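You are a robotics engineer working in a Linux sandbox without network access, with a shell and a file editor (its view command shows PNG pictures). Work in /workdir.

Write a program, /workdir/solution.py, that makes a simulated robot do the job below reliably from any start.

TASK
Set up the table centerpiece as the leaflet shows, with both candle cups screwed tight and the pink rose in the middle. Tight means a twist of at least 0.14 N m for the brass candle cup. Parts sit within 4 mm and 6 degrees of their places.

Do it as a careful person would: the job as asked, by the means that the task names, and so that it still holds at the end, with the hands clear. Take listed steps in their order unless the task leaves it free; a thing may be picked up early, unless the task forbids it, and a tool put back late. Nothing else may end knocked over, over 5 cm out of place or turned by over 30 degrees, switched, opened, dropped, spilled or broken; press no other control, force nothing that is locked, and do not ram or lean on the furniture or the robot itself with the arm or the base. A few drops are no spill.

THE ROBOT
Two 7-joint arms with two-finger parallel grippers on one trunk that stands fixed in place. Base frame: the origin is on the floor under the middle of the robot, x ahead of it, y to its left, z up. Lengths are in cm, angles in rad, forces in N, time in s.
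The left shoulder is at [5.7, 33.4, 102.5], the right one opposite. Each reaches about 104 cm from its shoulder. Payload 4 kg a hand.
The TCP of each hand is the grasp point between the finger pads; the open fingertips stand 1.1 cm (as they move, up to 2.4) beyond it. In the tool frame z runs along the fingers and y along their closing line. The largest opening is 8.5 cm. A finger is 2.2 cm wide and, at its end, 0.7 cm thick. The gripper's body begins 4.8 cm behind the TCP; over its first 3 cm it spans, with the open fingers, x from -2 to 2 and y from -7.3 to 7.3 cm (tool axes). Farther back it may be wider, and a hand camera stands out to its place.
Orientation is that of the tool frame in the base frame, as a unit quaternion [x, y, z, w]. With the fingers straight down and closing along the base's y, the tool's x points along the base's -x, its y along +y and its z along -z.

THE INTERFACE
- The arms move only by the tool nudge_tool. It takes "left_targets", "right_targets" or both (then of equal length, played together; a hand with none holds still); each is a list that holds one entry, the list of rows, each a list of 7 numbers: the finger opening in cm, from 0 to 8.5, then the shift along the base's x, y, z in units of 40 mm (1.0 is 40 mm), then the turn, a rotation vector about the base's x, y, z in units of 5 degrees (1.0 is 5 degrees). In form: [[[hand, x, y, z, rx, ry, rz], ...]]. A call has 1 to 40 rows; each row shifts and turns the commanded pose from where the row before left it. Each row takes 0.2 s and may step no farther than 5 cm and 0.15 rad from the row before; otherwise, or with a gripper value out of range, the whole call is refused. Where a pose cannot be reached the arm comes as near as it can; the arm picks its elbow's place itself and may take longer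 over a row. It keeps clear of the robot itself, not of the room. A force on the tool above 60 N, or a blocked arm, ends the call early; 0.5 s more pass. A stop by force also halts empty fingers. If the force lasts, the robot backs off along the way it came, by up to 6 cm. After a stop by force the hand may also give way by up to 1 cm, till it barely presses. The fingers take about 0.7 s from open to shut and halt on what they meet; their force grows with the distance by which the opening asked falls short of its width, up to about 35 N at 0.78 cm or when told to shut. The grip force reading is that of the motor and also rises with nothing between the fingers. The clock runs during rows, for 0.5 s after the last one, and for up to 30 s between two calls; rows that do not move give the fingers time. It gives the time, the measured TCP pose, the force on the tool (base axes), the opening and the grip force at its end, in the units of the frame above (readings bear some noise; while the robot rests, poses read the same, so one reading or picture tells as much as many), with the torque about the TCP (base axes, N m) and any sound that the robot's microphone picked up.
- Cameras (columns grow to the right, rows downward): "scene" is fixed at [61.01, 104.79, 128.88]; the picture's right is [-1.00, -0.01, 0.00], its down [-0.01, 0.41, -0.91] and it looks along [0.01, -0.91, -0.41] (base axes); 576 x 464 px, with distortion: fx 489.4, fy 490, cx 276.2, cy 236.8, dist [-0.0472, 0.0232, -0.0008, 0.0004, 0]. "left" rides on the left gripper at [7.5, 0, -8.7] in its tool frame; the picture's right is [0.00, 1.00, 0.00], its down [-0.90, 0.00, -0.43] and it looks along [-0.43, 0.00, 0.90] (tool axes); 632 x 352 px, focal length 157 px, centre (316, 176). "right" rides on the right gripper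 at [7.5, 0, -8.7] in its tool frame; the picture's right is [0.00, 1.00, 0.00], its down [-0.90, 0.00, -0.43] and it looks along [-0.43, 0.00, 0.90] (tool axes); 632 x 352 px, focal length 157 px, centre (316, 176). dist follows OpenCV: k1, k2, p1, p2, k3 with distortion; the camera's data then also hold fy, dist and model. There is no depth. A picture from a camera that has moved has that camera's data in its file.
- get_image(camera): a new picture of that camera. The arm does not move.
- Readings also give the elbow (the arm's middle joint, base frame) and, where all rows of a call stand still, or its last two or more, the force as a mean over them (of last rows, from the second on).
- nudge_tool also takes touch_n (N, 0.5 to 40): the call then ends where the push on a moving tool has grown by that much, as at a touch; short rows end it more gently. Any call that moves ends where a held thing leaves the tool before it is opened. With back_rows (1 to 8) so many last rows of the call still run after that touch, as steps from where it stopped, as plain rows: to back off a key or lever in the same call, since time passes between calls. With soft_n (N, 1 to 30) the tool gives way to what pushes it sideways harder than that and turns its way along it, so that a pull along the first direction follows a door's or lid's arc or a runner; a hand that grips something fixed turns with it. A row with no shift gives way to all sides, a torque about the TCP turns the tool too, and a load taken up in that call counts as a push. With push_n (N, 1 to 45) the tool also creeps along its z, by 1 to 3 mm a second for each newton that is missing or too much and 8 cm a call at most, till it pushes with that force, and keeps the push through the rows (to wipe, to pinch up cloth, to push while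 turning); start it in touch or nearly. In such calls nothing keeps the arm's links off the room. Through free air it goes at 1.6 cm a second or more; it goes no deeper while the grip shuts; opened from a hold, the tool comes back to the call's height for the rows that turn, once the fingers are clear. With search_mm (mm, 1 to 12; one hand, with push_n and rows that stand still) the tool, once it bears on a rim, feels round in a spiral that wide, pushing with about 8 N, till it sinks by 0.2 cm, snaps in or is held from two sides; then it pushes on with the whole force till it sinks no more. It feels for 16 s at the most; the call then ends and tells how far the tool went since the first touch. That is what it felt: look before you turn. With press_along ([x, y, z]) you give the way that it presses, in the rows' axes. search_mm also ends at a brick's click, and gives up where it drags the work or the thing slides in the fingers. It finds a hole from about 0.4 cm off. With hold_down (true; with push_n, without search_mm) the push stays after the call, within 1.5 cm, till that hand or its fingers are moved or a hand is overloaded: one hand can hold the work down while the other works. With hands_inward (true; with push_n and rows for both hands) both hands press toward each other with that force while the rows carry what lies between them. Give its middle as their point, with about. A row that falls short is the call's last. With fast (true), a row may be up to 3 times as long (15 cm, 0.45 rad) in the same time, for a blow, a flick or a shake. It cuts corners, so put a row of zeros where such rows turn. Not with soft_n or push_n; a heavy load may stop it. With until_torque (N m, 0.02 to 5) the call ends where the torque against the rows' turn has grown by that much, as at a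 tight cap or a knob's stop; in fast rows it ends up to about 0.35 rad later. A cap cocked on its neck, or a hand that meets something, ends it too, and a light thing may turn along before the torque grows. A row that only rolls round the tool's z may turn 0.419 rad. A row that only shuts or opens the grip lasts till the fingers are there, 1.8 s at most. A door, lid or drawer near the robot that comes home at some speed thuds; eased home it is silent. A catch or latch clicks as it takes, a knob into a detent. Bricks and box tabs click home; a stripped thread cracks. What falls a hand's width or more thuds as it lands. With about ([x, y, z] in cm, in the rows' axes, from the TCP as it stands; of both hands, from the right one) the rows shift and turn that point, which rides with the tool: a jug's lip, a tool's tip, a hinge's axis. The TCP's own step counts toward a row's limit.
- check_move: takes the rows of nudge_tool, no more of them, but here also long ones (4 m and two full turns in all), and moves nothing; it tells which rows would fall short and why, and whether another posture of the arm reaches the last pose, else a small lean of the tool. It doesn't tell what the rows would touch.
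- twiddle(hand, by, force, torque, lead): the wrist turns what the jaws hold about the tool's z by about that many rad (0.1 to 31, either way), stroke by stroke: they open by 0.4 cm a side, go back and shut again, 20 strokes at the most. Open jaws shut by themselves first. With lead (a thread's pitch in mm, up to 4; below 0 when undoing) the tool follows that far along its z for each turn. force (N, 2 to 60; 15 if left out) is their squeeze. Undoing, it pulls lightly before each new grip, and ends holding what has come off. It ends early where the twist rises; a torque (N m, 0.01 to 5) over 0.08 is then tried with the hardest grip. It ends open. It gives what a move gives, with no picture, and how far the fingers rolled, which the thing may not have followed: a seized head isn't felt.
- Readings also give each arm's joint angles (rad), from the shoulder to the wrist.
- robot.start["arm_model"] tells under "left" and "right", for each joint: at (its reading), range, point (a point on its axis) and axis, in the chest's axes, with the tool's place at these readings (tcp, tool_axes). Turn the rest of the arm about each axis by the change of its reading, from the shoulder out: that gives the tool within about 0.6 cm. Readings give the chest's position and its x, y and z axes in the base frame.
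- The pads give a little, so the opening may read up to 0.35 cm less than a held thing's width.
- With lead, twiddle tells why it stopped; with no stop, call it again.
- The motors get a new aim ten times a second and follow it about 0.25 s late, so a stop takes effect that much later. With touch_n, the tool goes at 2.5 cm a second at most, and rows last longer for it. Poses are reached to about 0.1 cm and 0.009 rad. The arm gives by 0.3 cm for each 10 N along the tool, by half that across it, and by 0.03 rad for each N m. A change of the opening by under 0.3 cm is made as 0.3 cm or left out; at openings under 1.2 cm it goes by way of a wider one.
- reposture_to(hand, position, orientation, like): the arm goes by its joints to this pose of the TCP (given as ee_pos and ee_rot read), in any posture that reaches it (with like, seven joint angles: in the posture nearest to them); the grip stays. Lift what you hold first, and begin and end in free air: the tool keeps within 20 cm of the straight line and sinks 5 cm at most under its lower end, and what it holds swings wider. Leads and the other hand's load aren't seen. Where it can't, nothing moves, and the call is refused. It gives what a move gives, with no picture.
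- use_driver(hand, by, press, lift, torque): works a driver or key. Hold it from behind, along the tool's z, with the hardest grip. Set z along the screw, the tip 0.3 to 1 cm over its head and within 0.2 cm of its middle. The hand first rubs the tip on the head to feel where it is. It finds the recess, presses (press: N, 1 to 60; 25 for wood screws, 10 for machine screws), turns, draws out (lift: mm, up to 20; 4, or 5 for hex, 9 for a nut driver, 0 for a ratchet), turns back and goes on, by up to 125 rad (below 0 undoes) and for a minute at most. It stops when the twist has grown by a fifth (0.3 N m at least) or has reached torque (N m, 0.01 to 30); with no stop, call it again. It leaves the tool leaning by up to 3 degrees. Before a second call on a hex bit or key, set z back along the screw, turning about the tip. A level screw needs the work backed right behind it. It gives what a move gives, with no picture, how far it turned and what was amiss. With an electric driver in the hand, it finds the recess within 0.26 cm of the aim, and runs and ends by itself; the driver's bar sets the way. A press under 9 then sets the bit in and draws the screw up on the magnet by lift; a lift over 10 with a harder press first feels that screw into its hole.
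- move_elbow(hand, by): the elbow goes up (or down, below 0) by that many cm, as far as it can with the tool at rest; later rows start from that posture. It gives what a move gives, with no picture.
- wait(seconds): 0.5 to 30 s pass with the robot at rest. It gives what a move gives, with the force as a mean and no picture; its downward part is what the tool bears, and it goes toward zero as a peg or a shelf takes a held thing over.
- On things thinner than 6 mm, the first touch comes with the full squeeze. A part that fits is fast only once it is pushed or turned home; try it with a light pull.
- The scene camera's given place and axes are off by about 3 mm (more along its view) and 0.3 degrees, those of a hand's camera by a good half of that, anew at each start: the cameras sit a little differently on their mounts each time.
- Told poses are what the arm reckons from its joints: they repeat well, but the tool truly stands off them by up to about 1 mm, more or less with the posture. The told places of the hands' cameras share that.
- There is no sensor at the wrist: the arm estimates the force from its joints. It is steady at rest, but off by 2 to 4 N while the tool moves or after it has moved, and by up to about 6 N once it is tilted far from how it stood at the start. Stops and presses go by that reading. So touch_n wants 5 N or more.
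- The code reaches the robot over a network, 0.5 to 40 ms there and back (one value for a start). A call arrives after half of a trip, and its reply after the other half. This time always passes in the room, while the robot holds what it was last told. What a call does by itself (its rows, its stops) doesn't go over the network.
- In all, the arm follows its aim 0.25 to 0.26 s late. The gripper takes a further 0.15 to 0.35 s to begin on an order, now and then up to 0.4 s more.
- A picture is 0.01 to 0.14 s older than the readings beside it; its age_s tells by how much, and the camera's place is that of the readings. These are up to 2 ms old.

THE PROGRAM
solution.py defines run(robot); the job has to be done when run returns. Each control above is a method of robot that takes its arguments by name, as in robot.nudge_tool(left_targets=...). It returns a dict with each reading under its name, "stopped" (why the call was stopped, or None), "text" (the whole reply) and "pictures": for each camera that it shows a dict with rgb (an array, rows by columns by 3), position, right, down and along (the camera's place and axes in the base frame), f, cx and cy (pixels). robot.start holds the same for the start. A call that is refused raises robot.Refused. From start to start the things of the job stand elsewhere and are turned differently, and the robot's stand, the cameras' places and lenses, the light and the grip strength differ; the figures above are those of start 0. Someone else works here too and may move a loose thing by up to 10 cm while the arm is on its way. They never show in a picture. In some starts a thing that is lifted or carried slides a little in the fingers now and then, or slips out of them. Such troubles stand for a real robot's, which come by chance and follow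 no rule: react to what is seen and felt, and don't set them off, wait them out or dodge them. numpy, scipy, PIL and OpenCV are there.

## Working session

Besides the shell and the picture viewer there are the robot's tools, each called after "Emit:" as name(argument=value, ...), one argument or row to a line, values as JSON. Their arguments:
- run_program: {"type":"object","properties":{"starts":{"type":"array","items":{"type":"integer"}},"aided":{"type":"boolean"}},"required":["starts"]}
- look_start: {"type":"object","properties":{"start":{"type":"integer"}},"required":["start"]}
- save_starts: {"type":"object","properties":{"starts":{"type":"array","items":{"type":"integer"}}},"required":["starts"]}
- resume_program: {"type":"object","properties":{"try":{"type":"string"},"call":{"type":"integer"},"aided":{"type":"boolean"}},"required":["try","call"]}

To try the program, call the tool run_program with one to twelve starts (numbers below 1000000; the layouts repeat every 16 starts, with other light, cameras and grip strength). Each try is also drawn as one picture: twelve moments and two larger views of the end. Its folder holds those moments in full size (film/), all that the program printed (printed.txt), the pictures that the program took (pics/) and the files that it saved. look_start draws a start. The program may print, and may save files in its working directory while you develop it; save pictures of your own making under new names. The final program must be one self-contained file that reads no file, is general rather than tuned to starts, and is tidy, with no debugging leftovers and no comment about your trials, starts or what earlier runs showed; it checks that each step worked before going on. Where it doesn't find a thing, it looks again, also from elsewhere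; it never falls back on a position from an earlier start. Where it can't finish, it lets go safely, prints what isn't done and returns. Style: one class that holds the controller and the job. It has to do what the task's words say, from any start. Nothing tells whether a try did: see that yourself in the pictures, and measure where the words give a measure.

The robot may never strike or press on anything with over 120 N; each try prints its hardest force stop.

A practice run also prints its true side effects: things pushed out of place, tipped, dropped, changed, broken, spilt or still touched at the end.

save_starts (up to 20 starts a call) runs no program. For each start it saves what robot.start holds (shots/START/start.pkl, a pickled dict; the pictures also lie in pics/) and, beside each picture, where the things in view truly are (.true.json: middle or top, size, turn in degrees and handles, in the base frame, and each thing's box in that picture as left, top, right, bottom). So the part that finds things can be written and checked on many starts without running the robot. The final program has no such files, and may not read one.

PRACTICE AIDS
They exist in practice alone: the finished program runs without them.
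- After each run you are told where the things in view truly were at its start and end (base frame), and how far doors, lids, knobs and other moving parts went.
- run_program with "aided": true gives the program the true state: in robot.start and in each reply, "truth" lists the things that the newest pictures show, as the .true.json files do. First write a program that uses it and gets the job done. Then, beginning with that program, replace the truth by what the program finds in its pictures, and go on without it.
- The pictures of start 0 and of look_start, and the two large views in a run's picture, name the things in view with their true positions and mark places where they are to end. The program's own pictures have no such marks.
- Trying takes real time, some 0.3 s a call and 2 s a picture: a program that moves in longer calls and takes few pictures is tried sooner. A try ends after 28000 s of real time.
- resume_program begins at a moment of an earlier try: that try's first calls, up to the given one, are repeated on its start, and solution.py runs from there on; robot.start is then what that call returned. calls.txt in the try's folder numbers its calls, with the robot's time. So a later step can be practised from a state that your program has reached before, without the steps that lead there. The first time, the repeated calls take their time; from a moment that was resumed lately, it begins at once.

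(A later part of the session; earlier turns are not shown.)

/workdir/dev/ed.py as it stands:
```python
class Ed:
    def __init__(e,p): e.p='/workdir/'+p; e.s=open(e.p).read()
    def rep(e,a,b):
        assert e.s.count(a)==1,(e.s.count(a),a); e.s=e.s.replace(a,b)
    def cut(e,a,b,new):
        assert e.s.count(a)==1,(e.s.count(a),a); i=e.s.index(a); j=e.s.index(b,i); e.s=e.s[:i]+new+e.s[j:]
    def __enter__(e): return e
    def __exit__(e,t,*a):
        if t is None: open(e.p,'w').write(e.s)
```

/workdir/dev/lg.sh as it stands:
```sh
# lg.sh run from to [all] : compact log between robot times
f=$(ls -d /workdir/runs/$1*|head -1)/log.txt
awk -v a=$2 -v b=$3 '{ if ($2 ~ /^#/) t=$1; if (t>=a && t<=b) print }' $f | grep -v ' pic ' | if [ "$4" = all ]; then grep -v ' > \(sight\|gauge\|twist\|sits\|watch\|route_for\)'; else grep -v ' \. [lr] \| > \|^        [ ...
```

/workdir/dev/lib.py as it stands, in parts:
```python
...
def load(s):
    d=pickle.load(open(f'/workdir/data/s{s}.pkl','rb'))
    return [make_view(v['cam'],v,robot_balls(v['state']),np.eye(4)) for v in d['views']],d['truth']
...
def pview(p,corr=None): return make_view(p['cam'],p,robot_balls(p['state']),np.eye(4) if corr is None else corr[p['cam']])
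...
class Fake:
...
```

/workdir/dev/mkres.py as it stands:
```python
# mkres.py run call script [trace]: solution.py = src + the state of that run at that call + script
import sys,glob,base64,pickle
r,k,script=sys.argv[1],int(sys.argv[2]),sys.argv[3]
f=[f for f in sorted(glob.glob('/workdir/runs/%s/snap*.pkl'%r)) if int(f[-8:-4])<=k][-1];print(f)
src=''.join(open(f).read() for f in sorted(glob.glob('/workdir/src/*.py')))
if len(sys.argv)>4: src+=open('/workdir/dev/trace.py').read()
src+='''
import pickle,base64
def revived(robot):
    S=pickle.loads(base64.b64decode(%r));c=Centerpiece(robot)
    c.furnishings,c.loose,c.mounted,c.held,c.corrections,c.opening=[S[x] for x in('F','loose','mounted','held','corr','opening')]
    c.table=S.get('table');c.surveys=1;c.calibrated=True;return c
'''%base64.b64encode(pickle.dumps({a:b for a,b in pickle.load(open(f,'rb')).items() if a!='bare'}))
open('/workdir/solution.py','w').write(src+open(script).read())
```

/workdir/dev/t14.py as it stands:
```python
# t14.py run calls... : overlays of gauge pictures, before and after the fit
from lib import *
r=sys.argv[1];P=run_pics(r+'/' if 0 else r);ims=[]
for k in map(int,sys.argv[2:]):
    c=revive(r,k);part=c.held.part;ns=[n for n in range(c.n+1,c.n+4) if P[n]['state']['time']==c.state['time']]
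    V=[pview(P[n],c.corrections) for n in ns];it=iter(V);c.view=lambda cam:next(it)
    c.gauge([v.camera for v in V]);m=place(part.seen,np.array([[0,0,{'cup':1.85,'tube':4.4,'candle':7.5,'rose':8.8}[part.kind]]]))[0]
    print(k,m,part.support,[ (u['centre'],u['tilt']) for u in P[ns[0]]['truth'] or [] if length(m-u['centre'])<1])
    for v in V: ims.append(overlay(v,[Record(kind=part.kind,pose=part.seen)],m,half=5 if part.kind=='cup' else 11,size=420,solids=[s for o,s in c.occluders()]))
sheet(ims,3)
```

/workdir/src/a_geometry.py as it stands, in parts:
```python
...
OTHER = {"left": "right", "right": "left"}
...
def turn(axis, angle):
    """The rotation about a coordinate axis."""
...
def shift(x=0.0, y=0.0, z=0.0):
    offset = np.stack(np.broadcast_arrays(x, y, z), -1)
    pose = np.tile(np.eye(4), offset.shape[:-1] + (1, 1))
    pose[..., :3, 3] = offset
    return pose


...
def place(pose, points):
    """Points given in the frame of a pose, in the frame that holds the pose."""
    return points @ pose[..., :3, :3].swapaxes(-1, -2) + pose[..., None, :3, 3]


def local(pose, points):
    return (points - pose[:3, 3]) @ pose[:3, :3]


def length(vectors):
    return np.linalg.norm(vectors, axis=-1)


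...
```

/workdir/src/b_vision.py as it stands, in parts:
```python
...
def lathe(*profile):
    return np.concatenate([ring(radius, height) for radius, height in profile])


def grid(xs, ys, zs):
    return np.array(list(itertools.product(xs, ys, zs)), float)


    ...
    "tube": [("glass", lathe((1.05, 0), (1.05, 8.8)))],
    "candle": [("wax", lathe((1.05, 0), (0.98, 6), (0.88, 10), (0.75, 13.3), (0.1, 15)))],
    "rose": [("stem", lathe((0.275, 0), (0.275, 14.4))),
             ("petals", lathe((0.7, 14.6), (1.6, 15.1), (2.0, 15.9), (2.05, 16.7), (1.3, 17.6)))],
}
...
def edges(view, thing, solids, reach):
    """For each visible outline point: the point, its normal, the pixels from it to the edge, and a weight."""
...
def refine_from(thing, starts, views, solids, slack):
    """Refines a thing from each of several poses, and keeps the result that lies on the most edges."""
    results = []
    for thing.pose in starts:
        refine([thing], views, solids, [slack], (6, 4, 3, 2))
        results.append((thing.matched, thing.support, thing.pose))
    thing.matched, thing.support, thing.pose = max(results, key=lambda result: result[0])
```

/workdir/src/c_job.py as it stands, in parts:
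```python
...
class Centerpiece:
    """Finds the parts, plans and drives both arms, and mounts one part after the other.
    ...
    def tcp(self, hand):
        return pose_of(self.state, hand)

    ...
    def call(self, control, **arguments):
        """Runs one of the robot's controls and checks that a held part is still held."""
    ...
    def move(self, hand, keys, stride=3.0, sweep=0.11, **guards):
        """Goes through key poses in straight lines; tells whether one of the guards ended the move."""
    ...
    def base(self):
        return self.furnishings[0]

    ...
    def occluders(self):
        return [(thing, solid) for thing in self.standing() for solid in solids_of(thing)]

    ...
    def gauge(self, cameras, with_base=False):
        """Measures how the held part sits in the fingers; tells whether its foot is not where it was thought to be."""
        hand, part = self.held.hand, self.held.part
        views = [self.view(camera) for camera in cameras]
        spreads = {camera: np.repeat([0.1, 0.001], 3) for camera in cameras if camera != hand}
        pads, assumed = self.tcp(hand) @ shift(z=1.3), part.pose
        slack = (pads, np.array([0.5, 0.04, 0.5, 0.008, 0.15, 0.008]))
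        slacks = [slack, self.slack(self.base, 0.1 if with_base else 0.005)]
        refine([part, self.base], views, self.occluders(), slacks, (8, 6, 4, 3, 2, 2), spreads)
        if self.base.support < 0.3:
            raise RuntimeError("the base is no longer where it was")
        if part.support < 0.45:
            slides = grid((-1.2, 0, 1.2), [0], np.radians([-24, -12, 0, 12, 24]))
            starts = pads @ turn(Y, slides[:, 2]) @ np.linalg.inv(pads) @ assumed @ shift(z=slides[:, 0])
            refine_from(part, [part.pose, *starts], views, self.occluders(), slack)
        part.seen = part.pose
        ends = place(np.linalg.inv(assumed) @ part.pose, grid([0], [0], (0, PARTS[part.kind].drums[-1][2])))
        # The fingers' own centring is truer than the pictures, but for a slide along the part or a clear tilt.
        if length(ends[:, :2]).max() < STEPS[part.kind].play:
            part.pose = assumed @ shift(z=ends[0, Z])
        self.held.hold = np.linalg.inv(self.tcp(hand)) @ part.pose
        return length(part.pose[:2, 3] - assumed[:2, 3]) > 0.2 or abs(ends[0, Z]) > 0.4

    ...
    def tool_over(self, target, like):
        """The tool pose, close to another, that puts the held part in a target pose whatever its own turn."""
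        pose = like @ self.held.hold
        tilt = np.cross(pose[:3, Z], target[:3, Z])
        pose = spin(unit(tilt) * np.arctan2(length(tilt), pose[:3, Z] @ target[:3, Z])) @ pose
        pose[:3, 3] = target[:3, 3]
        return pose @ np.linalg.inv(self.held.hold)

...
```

View /workdir/v/a.png

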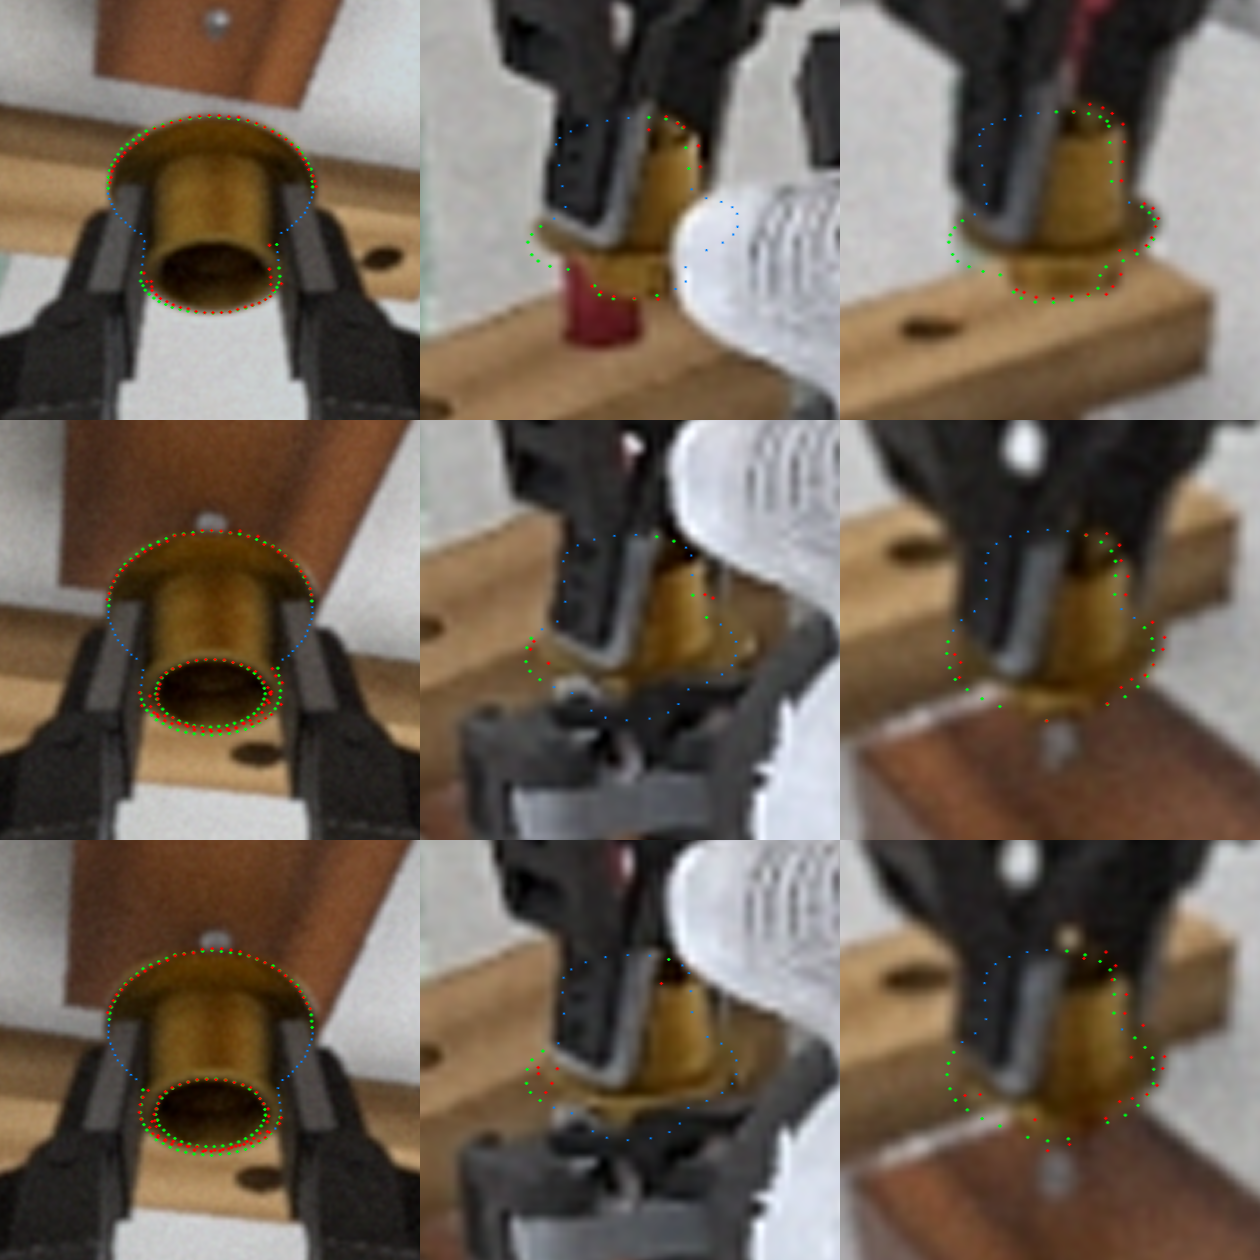

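```bash
cd /workdir; cat dev/gst.py; python dev/gst.py 031 | cut -c1-200 | tail -30; sh dev/lg.sh 031_start14 660 900 | grep -v 'sits True [tc]' | cut -c1-150
```

```text
import re,sys,glob,numpy as np
np.set_printoptions(precision=2,suppress=True,linewidth=170)
D={}
num=lambda s:np.array(list(map(float,s.split())))
for f in sorted(sum([glob.glob('/workdir/runs/%s*/log.txt'%a) for a in sys.argv[1:]],[])):
    k=0
    for l in open(f):
        if '> mount' in l: k=0
        m=re.search(r'^\s*(\S+) #(\d+).*< gauge (\w+) (\w+)@.*?ERR\[(.*?)\] (\S+) sup(\S+).*seen.*?ERR\[(.*?)\] (\S+) .*base@.*?ERR\[(.*?)\] (\S+) sup(\S+)',l)
        if m:
            k+=1
            if m[3]=='True': print(f[14:-8],m[1],m[2],m[4],'adopt',m[8],m[9],'sup',m[7])
            if k<=2: D.setdefault(m[4],[]).append(np.r_[num(m[5]),float(m[6]),num(m[8]),float(m[9]),num(m[10])[:2],float(m[7]),float(m[12])])
for k,v in D.items():
    v=np.array(v);print(k,len(v));print(' mean',v.mean(0));print(' std ',v.std(0));print(' max ',np.abs(v).max(0),v[:,-2:].min(0))
031_start10 1416.4 990 rose adopt  0.07 -0.16  0.27 -0.0 sup 0.66
031_start11 612.1 376 candle adopt -0.06  0.07  1.44 1.1 sup 0.63
031_start11 918.0 585 rose adopt -0.01 -0.07 -0.14 0.2 sup 0.63
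031_start12 269.7 141 cup adopt 0.08 0.03 0.19 1.2 sup 0.76
031_start12 630.1 377 candle adopt -0.02  0.06  0.45 -0.3 sup 0.79
031_start12 747.1 450 rose adopt  0.03 -0.07  0.25 0.2 sup 0.66
031_start12 969.0 587 rose adopt  0.05 -0.05 -0.12 0.2 sup 0.66
031_start13 545.7 318 candle adopt  0.05 -0.04  0.31 0.2 sup 0.73
031_start13 857.0 525 rose adopt  0.09 -0.02  0.34 -0.6 sup 0.62
031_start14 1003.4 634 rose adopt  0.07 -0.13 -0.05 -0.0 sup 0.61
031_start15 659.3 401 rose adopt  0.06 -0.05  1.09 -0.0 sup 0.53
031_start6 1014.1 624 rose adopt -0.04  0.03 -0.17 0.1 sup 0.71
031_start9 758.4 456 rose adopt  0.64  0.08 -0.88 6.2 sup 0.34
031_start9 1334.6 919 rose adopt  0.04 -0.09 -0.26 -0.7 sup 0.62
cup 46
 mean [ 0.   -0.01  0.08 -0.43  0.   -0.04  0.08  1.32  0.03 -0.07  0.74  0.85]
 std  [0.1  0.09 0.11 1.21 0.08 0.11 0.11 1.55 0.07 0.09 0.08 0.05]
 max  [0.24 0.26 0.38 5.9  0.17 0.35 0.38 4.4  0.18 0.22 0.86 0.94] [0.48 0.74]
tube 60
 mean [ 0.02  0.01  0.13 -6.2   0.03 -0.01  0.13 -5.72  0.03 -0.01  0.74  0.76]
 std  [ 0.1   0.05  0.45 31.94  0.07  0.06  0.45 31.91  0.05  0.08  0.06  0.06]
 max  [  0.22   0.12   2.65 178.9    0.22   0.18   2.65 178.3    0.13   0.14   0.86   0.89] [0.6  0.59]
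candle 40
 mean [ 0.06 -0.03  0.31 -0.15 -0.    0.01  0.31 -0.    0.02 -0.02  0.78  0.7 ]
 std  [0.13 0.08 0.26 0.53 0.06 0.06 0.26 0.43 0.05 0.08 0.06 0.08]
 max  [0.37 0.24 1.44 1.1  0.14 0.13 1.44 1.1  0.1  0.17 0.9  0.85] [0.63 0.56]
rose 88
 mean [-0.37 -0.46  0.94 -0.36 -0.37 -0.46  0.94 -0.36  0.04 -0.03  0.61  0.72]
 std  [1.66 1.73 3.09 1.91 1.66 1.73 3.09 1.91 0.06 0.08 0.07 0.07]
 max  [ 9.47  9.7  14.73  6.8   9.47  9.7  14.73  6.8   0.14  0.14  0.78  0.88] [0.34 0.54]
 665.6 #417 < watch True
 665.6 #420 < gauge False rose@[72.57 13.43 99.43] t0.8 ERR[0.07 -0.07 1.43] -0.2 sup0.63 h11.7 t93 | seen rose@[72.57 13.43 99.43] t0.8 ERR[0.07 -0.0
 669.2 #425 < gauge False rose@[72.78 13.36 94.01] t0.4 ERR[0.08 -0.04 1.51] 0.4 sup0.52 h11.6 t93 | seen rose@[72.78 13.36 94.01] t0.4 ERR[0.08 -0.04
 681.4 #432 < gauge False rose@[72.87 13.28 94.] t0.3 ERR[0.07 -0.02 1.5] 0.3 sup0.51 h11.6 t93 | seen rose@[72.87 13.28 94.] t0.3 ERR[0.07 -0.02 1.5]
 693.5 #439 < gauge False rose@[73.09 13.54 94.01] t1.1 ERR[-0.01 0.04 1.61] 1.1 sup0.54 h11.5 t92 | seen rose@[73.09 13.54 94.01] t1.1 ERR[-0.01 0.04
 705.6 #446 < gauge False rose@[72.55 12.92 93.93] t0.4 ERR[0.05 -0.08 1.63] -0.6 sup0.51 h11.5 t93 | seen rose@[72.55 12.92 93.93] t0.4 ERR[0.05 -0.0
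 717.9 #453 < gauge False rose@[72.79 13.72 93.92] t0.2 ERR[-0.01 0.02 1.62] -0.8 sup0.47 h11.5 t93 | seen rose@[72.79 13.72 93.92] t0.2 ERR[-0.01 0.0
 730.1 #460 < gauge False rose@[72.99 12.85 93.91] t0.4 ERR[-0.01 -0.05 1.61] -0.6 sup0.47 h11.6 t93 | seen rose@[72.99 12.85 93.91] t0.4 ERR[-0.01 -0
 742.2 #467 < gauge False rose@[72.33 13.38 93.98] t0.4 ERR[0.03 -0.02 1.68] -0.6 sup0.50 h11.5 t93 | seen rose@[72.33 13.38 93.98] t0.4 ERR[0.03 -0.0
 754.3 #474 < gauge False rose@[73.23 13.25 93.92] t0.3 ERR[0.03 0.05 1.62] -0.7 sup0.49 h11.5 t94 | seen rose@[73.23 13.25 93.92] t0.3 ERR[0.03 0.05 
 767.1 #478 ! mount RuntimeError('the rose does not go into its place') 
 829.5 #526 < survey True
 829.5 #526 < route_for_held 7.0 c0.6 arc0
 850.4 #533 < watch True
 850.4 #536 < gauge False rose@[72.94 13.19 99.22] t0.8 ERR[0.04 -0.01 1.52] -0.2 sup0.58 h11.5 t95 | seen rose@[72.94 13.19 99.22] t0.8 ERR[0.04 -0.0
 853.9 #541 < gauge False rose@[72.92 13.21 93.82] t0.5 ERR[0.12 0.01 1.42] -0.5 sup0.50 h11.7 t96 | seen rose@[72.92 13.21 93.82] t0.5 ERR[0.12 0.01 
 865.3 #549 < sits True rose@[73.28 12.98 84.56] t3.8 ERR[0.08 -0.02 -0.04] 0.8 sup0.76
 865.3 #549 < choose left rose@[38.93 5.98 75.11] t84.1 ERR[-0.07 -0.12 -0.09] 0.1 sup0.86 -> -7.0 h12.0 t84 c1.2 arc0
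 888.5 #558 < sight rose@[38.94 6.17 75.13] t84.1 ERR[-0.06 0.07 -0.07] 0.1 sup0.86
 889.9 #561 < sight rose@[38.87 6.17 75.15] t84.1 ERR[-0.13 0.07 -0.05] 0.1 sup0.83
 896.1 #565 ! pick RuntimeError('the rose slipped out of the fingers') 
```

```bash
cd /workdir/dev; cat > t15.py <<'E'
# replays the first two gauges of each mount of aided runs against the truth
from lib import *
import re
NM={'cup':'cup','tube':'tube','candle':'taper','rose':'silk'};MID={'cup':1.85,'tube':4.4,'candle':7.5,'rose':8.8}
def cases(tag,first=2):
    for d in sorted(glob.glob('/workdir/runs/%s*'%tag)):
        r=d.split('/')[-1];P={p['n']:p for p in pickle.load(open(d+'/views.pkl','rb'))};j=0
        for l in open(d+'/log.txt'):
            if '> mount' in l: j=0
            if '> gauge' in l:
                j+=1
                if j>first: continue
                k=int(re.search(r'#(\d+)',l)[1]);S=pickle.load(open(d+'/snap%04d.pkl'%k,'rb'));c=Centerpiece(Fake(S['state']))
                c.furnishings,c.loose,c.mounted,c.held,c.corrections=[S[x] for x in('F','loose','mounted','held','corr')]
                ns=[n for n in range(S['n']+1,S['n']+4) if n in P and P[n]['state']['time']==c.state['time']]
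                part=c.held.part;m=place(part.pose,np.array([[0,0,MID[part.kind]]]))[0]
                T=[u for n in ns for u in P[n]['truth'] or [] if NM[part.kind] in u['name'] and length(m-u['centre'])<4.5]
                if T: yield r[4:],k,j,c,[pview(P[n],c.corrections) for n in ns],T[0]
def mid(part,pose): return place(pose,np.array([[0,0,MID[part.kind]]]))[0]
if __name__=='__main__':
    D={};t0=time.time();n=0
    for tag in sys.argv[1:]:
      for r,k,j,c,V,u in cases(tag):
        part=c.held.part;e0=mid(part,part.pose)-u['centre'];it=iter(V);c.view=lambda cam:next(it);t=time.time()
        c.gauge([v.camera for v in V],with_base=j==1);e=mid(part,part.pose)-u['centre'];n+=1
        tilt=np.degrees(np.arccos(part.pose[2,2]))-u['tilt']
        D.setdefault(part.kind,[]).append(np.r_[e,time.time()-t])
        if (j==1 and (length(e0)>.55 or u['tilt']>2)) or length(e[:2])>.25 or abs(e[2])>.5 or abs(tilt)>2.5: print(r,k,j,part.kind,'before',e0,'tilt',u['tilt'],'after',e,'%.1f'%tilt,'sup%.2f'%part.support)
    for k,v in D.items(): v=np.array(v);print(k,len(v),v.mean(0),v.std(0))
E
(python t15.py 031_start1 > /tmp/o1 & python t15.py 031_start[3-9] 027 > /tmp/o2; wait); cat /tmp/o1 /tmp/o2
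```

```text
start10 76 2 cup before [ 0.03  0.03 -0.12] tilt 0 after [ 0.15  0.26 -0.18] 1.6 sup0.77
start10 222 2 cup before [ 0.1  -0.02  0.05] tilt 3 after [ 0.1  -0.02  0.11] -2.5 sup0.51
start10 377 1 cup before [ 0.03 -0.37  1.  ] tilt 4 after [-0.01 -0.1   0.38] -1.8 sup0.57
start10 382 2 cup before [-0.05 -0.02  0.38] tilt 6 after [-0.05 -0.02  0.18] -5.9 sup0.72
start10 517 1 cup before [0.05 0.07 0.27] tilt 3 after [0.05 0.07 0.08] -2.9 sup0.78
start10 522 2 cup before [0.03 0.04 0.1 ] tilt 3 after [0.03 0.04 0.21] -2.8 sup0.61
start10 632 1 cup before [0.09 0.06 0.68] tilt 1 after [0.08 0.06 0.23] -0.7 sup0.67
start10 720 2 tube before [ 0.12 -0.04  0.07] tilt 0 after [ 0.12 -0.04  0.53] 0.2 sup0.83
start10 749 1 tube before [ 0.22 -0.05  2.77] tilt 1 after [ 0.22 -0.05  2.65] -0.7 sup0.61
start10 754 2 tube before [ 0.17 -0.12  2.62] tilt 1 after [ 0.17 -0.12  2.34] -0.4 sup0.68
start10 825 1 candle before [ 0.29 -0.   -0.01] tilt 0 after [ 0.29 -0.    0.33] 0.2 sup0.74
start10 830 2 candle before [0.28 0.01 0.38] tilt 0 after [0.28 0.01 0.25] 0.1 sup0.73
start11 373 1 candle before [ 0.03 -0.06  2.13] tilt 0 after [-0.06  0.07  1.44] 1.1 sup0.63
start11 378 2 candle before [-0.03  0.02  1.45] tilt 1 after [-0.03  0.02  1.15] -0.9 sup0.69
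start12 138 1 cup before [0.24 0.03 1.11] tilt 2 after [0.24 0.02 0.19] -1.8 sup0.76
start12 492 1 rose before [ 0.05 -0.04  0.66] tilt 1 after [ 0.04 -0.07  0.44] -0.0 sup0.62
start14 346 1 candle before [ 0.36 -0.06  0.03] tilt 0 after [ 0.36 -0.06  0.34] 0.1 sup0.84
start14 351 2 candle before [ 0.37 -0.11  0.36] tilt 0 after [ 0.37 -0.11  0.42] 0.1 sup0.83
start14 381 1 candle before [ 0.11 -0.24 -0.01] tilt 1 after [ 0.12 -0.24  0.35] -0.7 sup0.90
start14 386 2 candle before [ 0.14 -0.21  0.42] tilt 0 after [ 0.14 -0.21  0.51] 0.4 sup0.86
start14 417 1 rose before [ 0.31 -0.25  1.17] tilt 1 after [ 0.07 -0.07  1.43] -0.2 sup0.63
start14 422 2 rose before [ 0.17 -0.12  1.45] tilt 0 after [ 0.08 -0.04  1.51] 0.4 sup0.52
start14 533 1 rose before [-0.01  0.02  1.56] tilt 1 after [ 0.04 -0.01  1.52] -0.2 sup0.58
start14 538 2 rose before [0.09 0.03 1.54] tilt 1 after [0.12 0.01 1.42] -0.5 sup0.50
start15 398 1 rose before [ 0.17 -0.1   1.06] tilt 1 after [ 0.06 -0.05  1.09] -0.0 sup0.53
start15 403 2 rose before [ 0.08 -0.04  1.13] tilt 0 after [ 0.12 -0.06  0.94] 0.8 sup0.50
cup 30 [ 0.04 -0.    0.1   0.22] [0.1  0.1  0.13 0.02]
tube 36 [ 0.05 -0.01  0.18  0.19] [0.1  0.04 0.57 0.01]
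candle 24 [ 0.11 -0.07  0.36  0.19] [0.13 0.08 0.31 0.01]
rose 50 [ 0.04 -0.05  0.22  0.25] [0.05 0.04 0.45 0.01]
start9 320 1 tube before [0.07 0.05 0.03] tilt 178 after [ 0.07  0.05 -0.12] -177.5 sup0.80
start9 325 2 tube before [-0.02  0.07 -0.16] tilt 179 after [-0.02  0.07 -0.25] -178.9 sup0.77
start9 453 1 rose before [1.6  0.24 0.27] tilt 6 after [ 0.64  0.08 -0.88] 6.2 sup0.34
start9 458 2 rose before [ 0.77  0.13 -0.8 ] tilt 7 after [ 0.45  0.07 -0.42] -4.4 sup0.36
start9 916 1 rose before [ 0.57 -0.53 -0.22] tilt 6 after [ 0.04 -0.09 -0.26] -0.7 sup0.62
start0 354 1 candle before [0.27 0.02 0.1 ] tilt 0 after [0.26 0.02 0.27] 0.3 sup0.85
start0 359 2 candle before [0.25 0.02 0.1 ] tilt 0 after [0.25 0.02 0.25] 0.3 sup0.88
start1 483 1 rose before [-0.34  0.47  0.05] tilt 5 after [ 0.01 -0.06 -0.07] 0.1 sup0.54
start2 439 2 tube before [ 0.14 -0.21 -0.14] tilt 0 after [ 0.14 -0.21  0.12] 0.0 sup0.68
start5 409 2 candle before [ 0.19  0.2  -0.02] tilt 1 after [0.19 0.2  0.31] -0.6 sup0.84
start7 619 1 candle before [ 0.02 -0.11  1.34] tilt 1 after [ 0.02 -0.11  0.88] -0.8 sup0.77
cup 40 [-0.01 -0.03  0.08  0.21] [0.06 0.08 0.06 0.01]
tube 60 [0.   0.   0.05 0.19] [0.06 0.06 0.09 0.01]
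candle 44 [ 0.03 -0.01  0.27  0.19] [0.1  0.07 0.13 0.02]
rose 54 [ 0.05  0.01 -0.    0.29] [0.11 0.06 0.2  0.16]
```

```bash
cd /workdir/dev; cat > t16.py <<'E'
# edge offsets (cm) of the candle's and the rose's outline by height, at the true poses
from t15 import *
D={'candle':[],'rose':[],'tube':[],'cup':[]}
for r,k,j,c,V,u in cases('031'):
    part=c.held.part
    if u['tilt']>1: continue
    it=iter(V);c.view=lambda cam:next(it);c.gauge([v.camera for v in V]);p=part.seen
    p=shift(z=(u['centre']-mid(part,p))[2])@p;t=Record(kind=part.kind,pose=p)
    for v in V:
        e=edges(v,t,[s for o,s in c.occluders()],3);e=e[e[:,6]>.5];q=local(p,e[:,:3]);d=local(v.pose,e[:,:3])[:,2]
        D[part.kind]+=[(a[2],np.hypot(*a[:2]),o*dd/v.lens[0,0],v.camera==c.held.hand) for a,o,dd in zip(q,e[:,5],d)]
for k,v in D.items():
    v=np.array(v);print(k)
    bins={'candle':[-1,.05,2,5,8,10,12,13,13.5,14,14.5,15.1],'rose':[-1,.05,3,8,13,14.5,15,15.5,16,16.5,17,17.4,18],'tube':[-1,.05,2,4,6,8,8.75,9],'cup':[-1,.05,1.15,1.3,1.45,3.6,4]}[k]
    for own in(1,0): print(' own' if own else ' far',' '.join('%.1f:%+.2f(%d)'%(v[m,0].mean(),np.median(v[m,2]),m.sum()) for a,b in zip(bins,bins[1:]) for m in [(v[:,0]>a)&(v[:,0]<=b)&(v[:,3]==own)] if m.sum()>5))
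E
python t16.py
```

```text
candle
 own 0.0:-0.03(111) 1.0:+0.01(151) 3.4:+0.04(246) 6.0:-0.02(76) 9.4:-0.01(98) 11.1:+0.04(294) 12.5:+0.04(163) 13.3:+0.07(195) 13.7:+0.15(49) 14.2:+0.14(46) 14.8:+0.09(59)
 far 0.0:-0.08(671) 1.0:-0.03(819) 3.5:+0.00(1235) 6.3:-0.01(1023) 8.9:+0.04(215) 11.2:+0.02(424) 12.5:+0.03(327) 13.3:+0.06(218) 13.7:+0.16(193) 14.2:+0.16(198) 14.8:+0.09(221)
rose
 own 0.0:-0.10(49) 1.5:-0.06(385) 5.1:-0.05(1094) 10.4:-0.04(382) 13.9:-0.04(667) 14.7:-0.14(168) 15.1:-0.12(966) 15.8:-0.04(459) 16.3:-0.02(182) 16.7:-0.03(477) 17.2:-0.15(265) 17.6:-0.15(1294)
 far 0.0:-0.09(351) 1.5:-0.03(2360) 5.5:-0.04(3944) 9.7:-0.03(2276) 13.9:-0.01(1124) 14.7:-0.13(1173) 15.2:-0.23(922) 15.8:-0.13(494) 16.3:-0.09(297) 16.7:-0.12(564) 17.2:-0.12(307) 17.6:-0.16(1174)
tube
 own 0.0:-0.01(380) 1.0:+0.02(585) 3.0:+0.04(606) 5.0:+0.02(475) 7.0:+0.00(373) 8.4:+0.02(156) 8.8:+0.04(567)
 far 0.0:-0.02(687) 1.0:-0.02(760) 3.0:-0.04(682) 4.7:-0.01(430) 7.2:-0.03(147) 8.4:-0.05(110) 8.8:-0.04(266)
cup
 own 1.2:-0.01(909) 1.4:+0.02(301) 3.3:-0.12(8) 3.7:+0.02(2006)
 far 0.0:+0.06(336) 0.2:+0.18(23) 1.2:-0.16(473) 1.4:+0.03(215) 3.0:+0.03(133) 3.7:-0.06(384)
```

```bash
cd /workdir/dev; python - <<'E'
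from ed import Ed
with Ed('src/b_vision.py') as e:
    e.rep('lathe((1.05, 0), (0.98, 6), (0.88, 10), (0.75, 13.3), (0.1, 15))','lathe((1.04, 0.05), (0.98, 6), (0.9, 10), (0.79, 13.6), (0.18, 15.05))')
    e.rep('lathe((0.275, 0), (0.275, 14.4))','lathe((0.25, 0.08), (0.25, 14.4))')
    e.rep('lathe((0.7, 14.6), (1.6, 15.1), (2.0, 15.9), (2.05, 16.7), (1.3, 17.6))','lathe((0.6, 14.7), (1.5, 15.25), (1.93, 15.95), (1.98, 16.65), (1.2, 17.45))')
with Ed('src/c_job.py') as e:
    e.cut('        if part.support < 0.45:\n            slides','        part.seen = part.pose\n','''        if part.support < 0.45:
            slides = grid((-2.4, -1.2, 0), [0], np.radians([-24, -12, 0, 12, 24]))
            starts = pads @ turn(Y, slides[:, 2]) @ np.linalg.inv(pads) @ assumed @ shift(z=slides[:, 0])
            refine_from(part, [part.pose, *starts], views, self.occluders(), slack)
        # A slide along the part shows only at its ends, so that several are tried.
        refine_from(part, part.pose @ shift(z=np.arange(-4, 1, 0.8)), views, self.occluders(), slack)
''')
E
(python t15.py 031_start1 > /tmp/o1 & python t15.py 031_start[3-9] 027 > /tmp/o2; wait); cat /tmp/o1 /tmp/o2
```

```text
start10 76 2 cup before [ 0.03  0.03 -0.12] tilt 0 after [ 0.14  0.27 -0.15] 2.3 sup0.76
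start10 222 2 cup before [ 0.1  -0.02  0.05] tilt 3 after [ 0.1  -0.02  0.12] -2.5 sup0.50
start10 377 1 cup before [ 0.03 -0.37  1.  ] tilt 4 after [-0.02 -0.05  0.14] -3.7 sup0.74
start10 382 2 cup before [-0.05 -0.02  0.38] tilt 6 after [-0.05 -0.02  0.15] -5.9 sup0.73
start10 517 1 cup before [0.05 0.07 0.27] tilt 3 after [ 0.05  0.07 -0.01] -2.9 sup0.80
start10 522 2 cup before [0.03 0.04 0.1 ] tilt 3 after [0.03 0.04 0.12] -2.8 sup0.64
start10 632 1 cup before [0.09 0.06 0.68] tilt 1 after [0.08 0.06 0.16] -0.7 sup0.75
start10 720 2 tube before [ 0.12 -0.04  0.07] tilt 0 after [ 0.12 -0.04  0.6 ] 0.2 sup0.84
start10 749 1 tube before [ 0.22 -0.05  2.77] tilt 1 after [ 0.2  -0.05  0.01] -0.7 sup0.78
start10 754 2 tube before [ 0.17 -0.12  2.62] tilt 1 after [ 0.19 -0.12  1.24] -0.4 sup0.76
start10 825 1 candle before [ 0.29 -0.   -0.01] tilt 0 after [ 0.29 -0.    0.09] 0.2 sup0.76
start10 830 2 candle before [0.28 0.01 0.38] tilt 0 after [ 0.28  0.01 -0.  ] 0.1 sup0.75
start11 287 2 tube before [-0.09 -0.01 -0.05] tilt 1 after [-0.09 -0.01  0.72] -0.5 sup0.75
start11 317 2 tube before [0.01 0.02 0.02] tilt 1 after [0.01 0.01 0.66] -0.8 sup0.76
start11 373 1 candle before [ 0.03 -0.06  2.13] tilt 0 after [ 0.04 -0.06 -0.01] 0.2 sup0.80
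start12 138 1 cup before [0.24 0.03 1.11] tilt 2 after [0.24 0.02 0.04] -1.8 sup0.84
start12 237 1 tube before [-0.05  0.03  0.03] tilt 0 after [-0.05  0.03  0.82] 0.3 sup0.75
start12 492 1 rose before [ 0.05 -0.04  0.66] tilt 1 after [ 0.03 -0.07  0.24] 0.0 sup0.67
start13 315 2 candle before [ 0.33 -0.11  0.31] tilt 0 after [ 0.33 -0.11 -0.01] 0.3 sup0.77
start14 236 1 tube before [ 0.15 -0.06  0.02] tilt 0 after [ 0.15 -0.06  0.6 ] 0.2 sup0.70
start14 346 1 candle before [ 0.36 -0.06  0.03] tilt 0 after [ 0.36 -0.06  0.02] 0.1 sup0.90
start14 351 2 candle before [ 0.37 -0.11  0.36] tilt 0 after [ 0.37 -0.11  0.12] 0.1 sup0.92
start14 381 1 candle before [ 0.11 -0.24 -0.01] tilt 1 after [ 0.12 -0.24  0.05] -0.7 sup0.92
start14 417 1 rose before [ 0.31 -0.25  1.17] tilt 1 after [ 0.06 -0.11 -0.24] 0.3 sup0.66
start14 533 1 rose before [-0.01  0.02  1.56] tilt 1 after [ 0.02 -0.02 -0.26] 0.0 sup0.63
start15 398 1 rose before [ 0.17 -0.1   1.06] tilt 1 after [ 0.02 -0.02  0.09] -0.4 sup0.61
cup 30 [ 0.04 -0.    0.09  0.54] [0.1  0.1  0.12 0.06]
tube 36 [ 0.05 -0.01  0.19  0.37] [0.1  0.04 0.29 0.03]
candle 24 [ 0.12 -0.07  0.04  0.42] [0.13 0.07 0.09 0.06]
rose 50 [ 0.04 -0.06  0.03  0.67] [0.05 0.04 0.1  0.06]
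start3 216 1 tube before [-0.05  0.04  0.  ] tilt 1 after [-0.04  0.04  0.76] -0.4 sup0.77
start8 229 2 tube before [-0.04  0.03  0.02] tilt 0 after [-0.05  0.03  0.77] 0.4 sup0.71
start8 259 2 tube before [-0.09  0.03  0.07] tilt 0 after [-0.08  0.03  0.69] 0.4 sup0.78
start9 232 1 tube before [ 0.02 -0.    0.03] tilt 0 after [ 0.02 -0.01  0.75] 0.1 sup0.70
start9 320 1 tube before [0.07 0.05 0.03] tilt 178 after [ 0.07  0.05 -0.12] -177.5 sup0.81
start9 325 2 tube before [-0.02  0.07 -0.16] tilt 179 after [-0.02  0.07 -0.26] -178.9 sup0.76
start9 453 1 rose before [1.6  0.24 0.27] tilt 6 after [-0.18 -0.07 -3.88] 2.3 sup0.45
start9 916 1 rose before [ 0.57 -0.53 -0.22] tilt 6 after [ 0.06 -0.09 -0.1 ] -0.3 sup0.74
start0 354 1 candle before [0.27 0.02 0.1 ] tilt 0 after [0.27 0.02 0.05] 0.3 sup0.89
start1 483 1 rose before [-0.34  0.47  0.05] tilt 5 after [-0.01 -0.12 -0.12] 0.6 sup0.69
start2 434 1 tube before [ 0.14 -0.17 -0.05] tilt 0 after [ 0.14 -0.17  0.78] 0.1 sup0.78
start2 439 2 tube before [ 0.14 -0.21 -0.14] tilt 0 after [ 0.14 -0.21  0.65] 0.0 sup0.70
start5 409 2 candle before [ 0.19  0.2  -0.02] tilt 1 after [0.19 0.2  0.01] -0.6 sup0.88
start7 404 2 tube before [-0.04 -0.05 -0.01] tilt 1 after [-0.04 -0.05  0.67] -0.7 sup0.73
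start7 619 1 candle before [ 0.02 -0.11  1.34] tilt 1 after [ 0.02 -0.11  0.02] -0.8 sup0.79
cup 40 [-0.01 -0.03  0.09  0.58] [0.06 0.08 0.08 0.1 ]
tube 60 [-0.    0.    0.12  0.39] [0.06 0.07 0.25 0.05]
candle 44 [ 0.03 -0.01  0.03  0.43] [0.1  0.07 0.07 0.06]
rose 54 [ 0.03 -0.   -0.07  0.7 ] [0.07 0.06 0.53 0.17]
```

```bash
cd /workdir/dev; sh lg.sh 031_start9 715 775 all | cut -c1-170 | grep -v '\. r' | head -30; python t14.py 031_start9 453 458
```

```text
 725.6 #435 . l 2 [54.05 20.52 90.65] w3.04 F [-2.7 0.6 -2.1] T [-0.1 0.1 0.08] 
 727.9 #436 . l 9 [44.36 7.19 94.45] w3.04 F [-1.6 -0.5 -1.3] T [-0.08 0.17 -0.2] 
 727.9 #438 < sight rose@[42. -0.03 83.44] t1.0 ERR[-0. -0.03 0.04] 0.0 sup0.82
 729.3 #439 . l 4 [44.27 7.15 87.4] w3.04 F [-3.3 1.6 -1.5] T [-0.15 0.15 0.37] 
 729.3 #441 < sight rose@[41.96 -0.21 83.44] t1.0 ERR[-0.04 -0.21 0.04] 0.0 sup0.78
 730.3 #442 . l 2 [43.67 5.52 87.34] w3.04 F [-3.5 1.2 -1.2] T [0.04 0.08 0.16] 
 732.6 #443 . l 9 {'touch_n': 9} [42.51 1.26 86.82] w3.04 F [-2.3 0.2 -1.1] T [-0.04 0.18 0.11] 
 734.1 #444 . l 2 [42.48 1.27 86.82] w0.40 F [-3.1 0.4 -1.2] T [-0.01 0.26 0.12] 
 735.8 #445 . l 6 [42.46 1.3 90.8] w0.40 F [-3.1 -0.1 -1.8] T [-0.17 0.07 0.28] 
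 737.1 #446 . l 4 [42.38 1.26 95.78] w0.40 F [-2.2 0.4 -1.2] T [0. -0.18 -0.02] 
 737.1 #446 < route_for_held 7.0 c0.3 arc0
 737.1 #446 > mount 
 740.4 #447 . l 9 [42.26 1.27 119.84] w0.40 F [-2.5 -0.7 -1.1] T [-0.06 0.08 0.12] 
 742.3 #448 . l reposture_to [57.07 8.2 104.25] w0.40 F [-2.9 -0.1 -0.8] T [-0.08 -0.09 0.02] 
 744.9 #449 . l reposture_to [65.17 31.06 93.34] w0.40 F [-2. 1.1 -1.] T [0.11 -0.09 0.01] 
 749.4 #450 . l reposture_to [75.85 25.89 104.64] w0.35 F [-0.9 1.5 -1.1] T [-0.21 -0.16 -0.06] 
 751.7 #451 . l reposture_to [74.73 16.79 126.62] w0.35 F [-0.1 2.1 -2.8] T [-0.04 -0.46 -0.36] 
 753.8 #452 . l 8 [74.86 16.82 102.58] w0.35 F [0. 1.5 -2.8] T [0.06 -0.34 -0.21] 
 758.4 #453 < watch True
 758.4 #456 < gauge True rose@[75.44 16.88 98.02] t12.2 ERR[0.64 0.08 -0.88] 6.2 sup0.34 h13.2 t96 | seen rose@[75.44 16.88 98.02] t12.2 ERR[0.64 0.08 -0.88] 6.2 sup-1.00
 761.0 #457 . l 3 {'touch_n': 9} [74.8 16.73 100.08] w0.35 F [-1.1 2.6 -4.1] T [0.18 -0.68 -0.41] 
 762.3 #458 . l 4 {'touch_n': 9} [74.84 16.82 98.19] w0.35 F [-0.8 1.7 -4.2] T [0.23 -0.66 -0.28] 
 762.3 #461 < gauge False rose@[76.05 16.97 94.28] t2.6 ERR[0.45 0.07 -0.32] -4.4 sup0.36 h12.9 t94 | seen rose@[76.05 16.97 94.28] t2.6 ERR[0.45 0.07 -0.32] -4.4 sup-1.0
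 764.4 #462 . l 3 {'touch_n': 9} [75.36 16.94 97.37] w0.35 F [-0.6 1.6 -4.3] T [0.05 -0.66 -0.37] 
 770.6 #463 . l 28 {'touch_n': 5.5} [75.27 16.85 88.96] w0.35 F [-0.1 1.4 -3.] T [-0.12 -0.56 -0.21] 
 772.0 #464 . l 4 {'touch_n': 5.5} [75.28 16.88 88.67] w0.35 F [-0.4 1.1 -3.2] T [0. -0.6 -0.25] 
 772.0 #464 > let_go 
 773.2 #465 . l 2 [75.29 16.88 88.66] w2.99 F [-0.4 1.3 -3.1] T [0. -0.6 -0.28] 
 775.0 #466 . l 6 [69.37 16.02 88.23] w2.99 F [-0.3 2.1 -2.7] T [-0.08 -0.51 -0.2] 
453 [74.63 16.73 95.03] 0.41761945566583064 []
458 [75.77 16.95 94.52] 0.5879053412367998 [([75.6, 16.9, 94.7], 7)]
```

View /workdir/v/a.png

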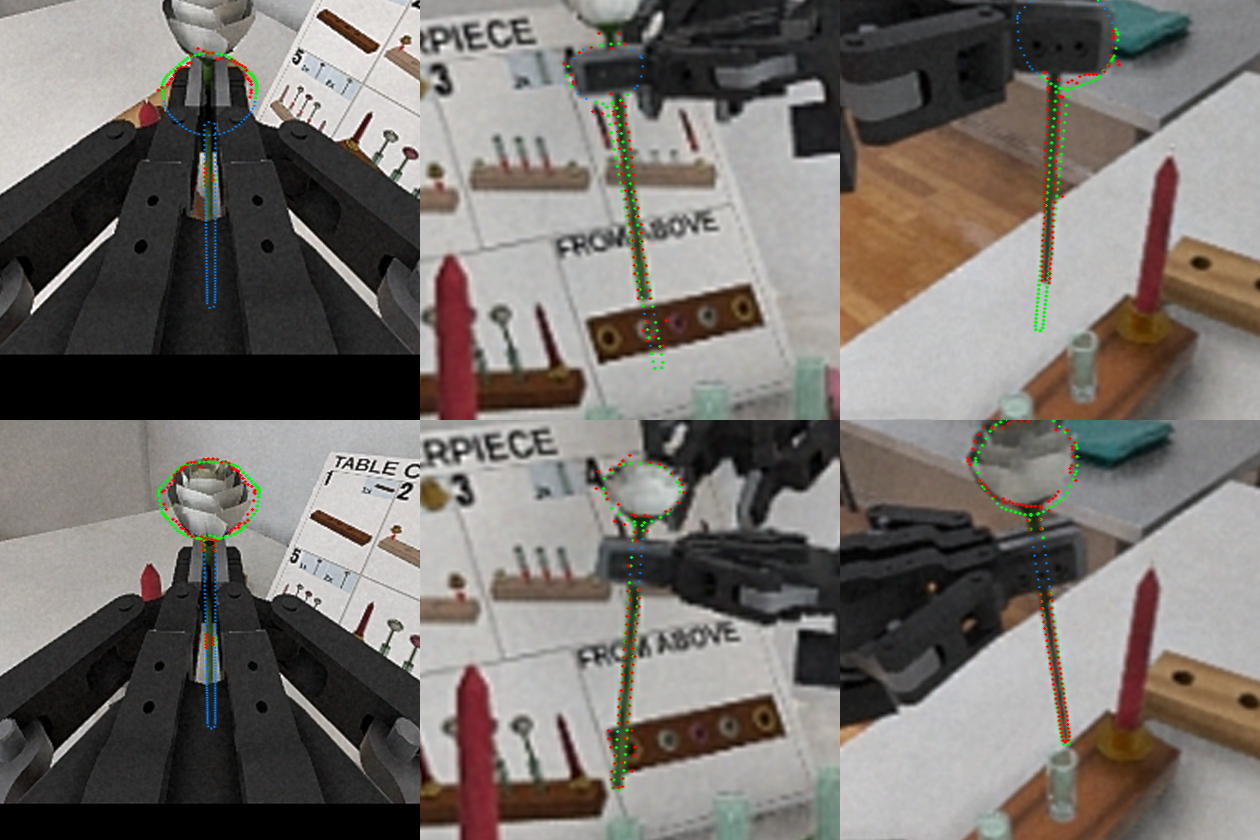

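```bash
cd /workdir/dev; cat > ex4.py <<'E'

def run(robot):
    np.set_printoptions(precision=2, suppress=True)
    c=revived(robot);h=c.held.hand;part=c.held.part;like=c.tcp(h);spot=15.5
    def truth():
        T=robot.get_image(camera=OTHER[h])['truth']
        return [(u['centre'],u['tilt'],u['yaw']) for n in('cup','base') for u in T if n in u['name'] and (n=='base' or length(np.array(u['centre'][:2])-part.pose[:2,3])<2)]
    over=lambda z,a=(0,0):c.tool_over(c.base.pose@shift(spot+a[0],a[1],z),like)
    c.move(h,[over(5.5),over(5.5,(-2.5,0)),over(4.2,(-2.5,0))],stride=.8)
    c.move(h,[over(3,(-2.5,0))],stride=.1,touch_n=5.5);print('ref',part.pose[2,3],c.state[h+'_ft_force'],truth())
    c.move(h,[over(5.5,(-2.5,0))],stride=.8)
    for a in[(0,0),(.15,0),(0,-.15),(.3,0),(0,.45),(-.35,-.35),(.0,-.6),(0,0)]:
        c.move(h,[over(5.5,a),over(5,a)],stride=.5)
        c.move(h,[over(3.3,a)],stride=.1,touch_n=5.5);print(a,'touch',part.pose[:3,3],c.state[h+'_ft_force'],truth());t=c.state['time']
        c.call('nudge_tool',**{h+'_targets':[[[0,0,0,0,0,0,0]]*2]},push_n=8,search_mm=7,press_along=[0,0,-1])
        print('   search %.1fs'%(c.state['time']-t),part.pose[:3,3],c.state[h+'_ft_force'],truth(),c.state['stopped'],[l for l in c.state['text'].split('\n') if not l.startswith(('left_','right_','time','chest','left j','right j'))])
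        c.move(h,[shift(z=1.5)@c.tcp(h)],stride=.3)
E
python mkres.py 031_start10 76 ex4.py
```

```text
/workdir/runs/031_start10/snap0076.pkl
```

Emit:
resume_program(
  try="031_start10",
  call=76,
  aided=true,
)

```text
start 10: the program ran to its end; ended at 318 s after 57 calls; force stops 0; side effects: cp cup1 is still touched; picture: runs/035_start10/film.png
truly, at the start (base frame, cm): centerpiece base middle [64.3, 12.0, 76.2], turned -135.0 degrees; glass tube vase middle [74.3, 49.4, 78.4], turned 178.0 degrees; white silk rose middle [29.5, 1.0, 74.8], turned 137.0 degrees; glass tube vase middle [83.7, 12.4, 78.4], turned -154.0 degrees; pink silk rose middle [60.9, -8.5, 75.2], turned -5.0 degrees; glass tube vase middle [96.9, 31.0, 78.4], turned 165.0 degrees; white silk rose middle [47.6, -1.2, 82.8], turned 103.0 degrees; red taper candle middle [90.5, 24.7, 82.7], turned -135.0 degrees; red taper candle middle [51.6, -14.1, 82.7], turned -135.0 degrees; brass candle cup middle [64.4, 39.5, 75.8], turned 135.0 degrees; brass candle cup middle [40.1, 12.9, 75.8], turned -159.0 degrees; rose holder middle [44.2, -6.7, 75.8], turned -135.0 degrees
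truly, at the end (base frame, cm): centerpiece base middle [62.7, 11.8, 76.8], turned -141.0 degrees; glass tube vase middle [74.3, 49.4, 78.4], turned 178.0 degrees; white silk rose middle [29.5, 1.0, 74.8], turned 137.0 degrees; glass tube vase middle [83.7, 12.4, 78.4], turned -154.0 degrees; pink silk rose middle [60.9, -8.5, 75.2], turned -5.0 degrees; glass tube vase middle [96.9, 31.0, 78.4], turned 165.0 degrees; white silk rose middle [46.7, -1.9, 82.8], turned 98.0 degrees; red taper candle middle [90.5, 24.7, 82.7], turned -135.0 degrees; red taper candle middle [51.6, -14.1, 82.7], turned -133.0 degrees; brass candle cup middle [64.4, 39.5, 75.8], turned 135.0 degrees; brass candle cup middle [74.7, 21.5, 80.8], turned 101.0 degrees; vase holder middle [83.1, 32.2, 75.8], turned -135.0 degrees; centerpiece leaflet middle [84.1, -7.7, 87.3], turned -135.0 degrees; rose holder middle [44.0, -6.9, 75.8], turned -133.0 degrees
e ['the left tool went since the first touch: [-0.4, 0.24, -0.09]']
(0.15, 0) touch [75.58 23.46 78.29] [1.8, 0.8, -6.8] [([75.6, 23.4, 80.3], 1, 103.0), ([64.9, 12.4, 76.5], 1, -134.0)]
   search 17.8s [75.64 22.64 77.82] [6.9, 4.4, -3.8] [([75.6, 22.6, 79.8], 0, 103.0), ([64.4, 11.8, 76.2], 0, -136.0)] None ['the left tool went since the first touch: [-0.07, -0.92, -0.03]']
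(0, -0.15) touch [75.47 23.18 77.87] [0.5, 0.5, -4.7] [([75.5, 23.1, 79.8], 0, 103.0), ([64.4, 12.2, 76.3], 0, -136.0)]
   search 17.2s [75.65 22.32 77.82] [-1.0, 5.6, -1.9] [([75.7, 22.2, 79.8], 0, 102.0), ([64.2, 11.8, 76.2], 0, -138.0)] None ['the left tool went since the first touch: [0.18, -0.88, -0.05]']
(0.3, 0) touch [75.42 23.1  77.86] [-4.6, -2.9, -4.3] [([75.5, 23.0, 79.8], 0, 102.0), ([64.2, 12.4, 76.2], 0, -137.0)]
   search 6.6s [75.39 23.16 77.85] [-4.5, -0.9, -2.7] [([75.4, 23.1, 79.8], 0, 102.0), ([64.1, 12.5, 76.2], 0, -137.0)] stopped in row 2 (left hand): it sank and bears again, or is held from two sides; the commanded pose is now the measured one ['the left tool went since the first touch: [-0.08, -0.01, -0.01]', 'stopped in row 2 (left hand): it sank and bears again, or is held from two sides; the commanded pose is now the measured one']
(0, 0.45) touch [75.31 23.43 77.9 ] [-2.1, 1.1, -5.6] [([75.3, 23.4, 79.8], 0, 102.0), ([64.1, 12.7, 76.3], 0, -136.0)]
   search 17.2s [75.6  23.47 77.87] [-0.3, 4.7, -3.2] [([75.6, 23.4, 79.8], 0, 103.0), ([64.2, 12.8, 76.2], 0, -137.0)] None ['the left tool went since the first touch: [0.31, 0.03, -0.05]']
(-0.35, -0.35) touch [75.24 22.53 77.89] [0.2, 0.1, -5.1] [([75.3, 22.5, 79.8], 0, 102.0), ([63.8, 12.0, 76.2], 0, -138.0)]
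   search 17.1s [75.37 22.17 77.84] [4.7, 5.4, -3.0] [([75.3, 22.0, 79.8], 0, 102.0), ([63.6, 11.9, 76.2], 0, -139.0)] None ['the left tool went since the first touch: [0.07, -0.42, -0.08]']
(0.0, -0.6) touch [75.57 22.33 77.9 ] [-1.1, -2.9, -6.0] [([75.6, 22.2, 79.8], 0, 102.0), ([63.8, 12.1, 76.3], 0, -139.0)]
   search 17.1s [75.95 22.19 77.8 ] [-1.9, 5.5, 0.0] [([75.9, 22.0, 79.8], 0, 102.0), ([63.9, 12.2, 76.3], 0, -141.0)] None ['the left tool went since the first touch: [0.37, -0.19, -0.07]']
(0, 0) touch [75.18 22.96 77.87] [0.5, -3.8, -4.8] [([75.1, 22.8, 79.8], 0, 102.0), ([63.4, 12.6, 76.3], 0, -139.0)]
   search 17.2s [74.74 22.1  77.8 ] [-3.1, 2.1, 0.1] [([74.6, 21.8, 79.8], 0, 102.0), ([62.7, 11.9, 76.2], 0, -140.0)] None ['the left tool went since the first touch: [-0.49, -0.9, -0.05]']
```

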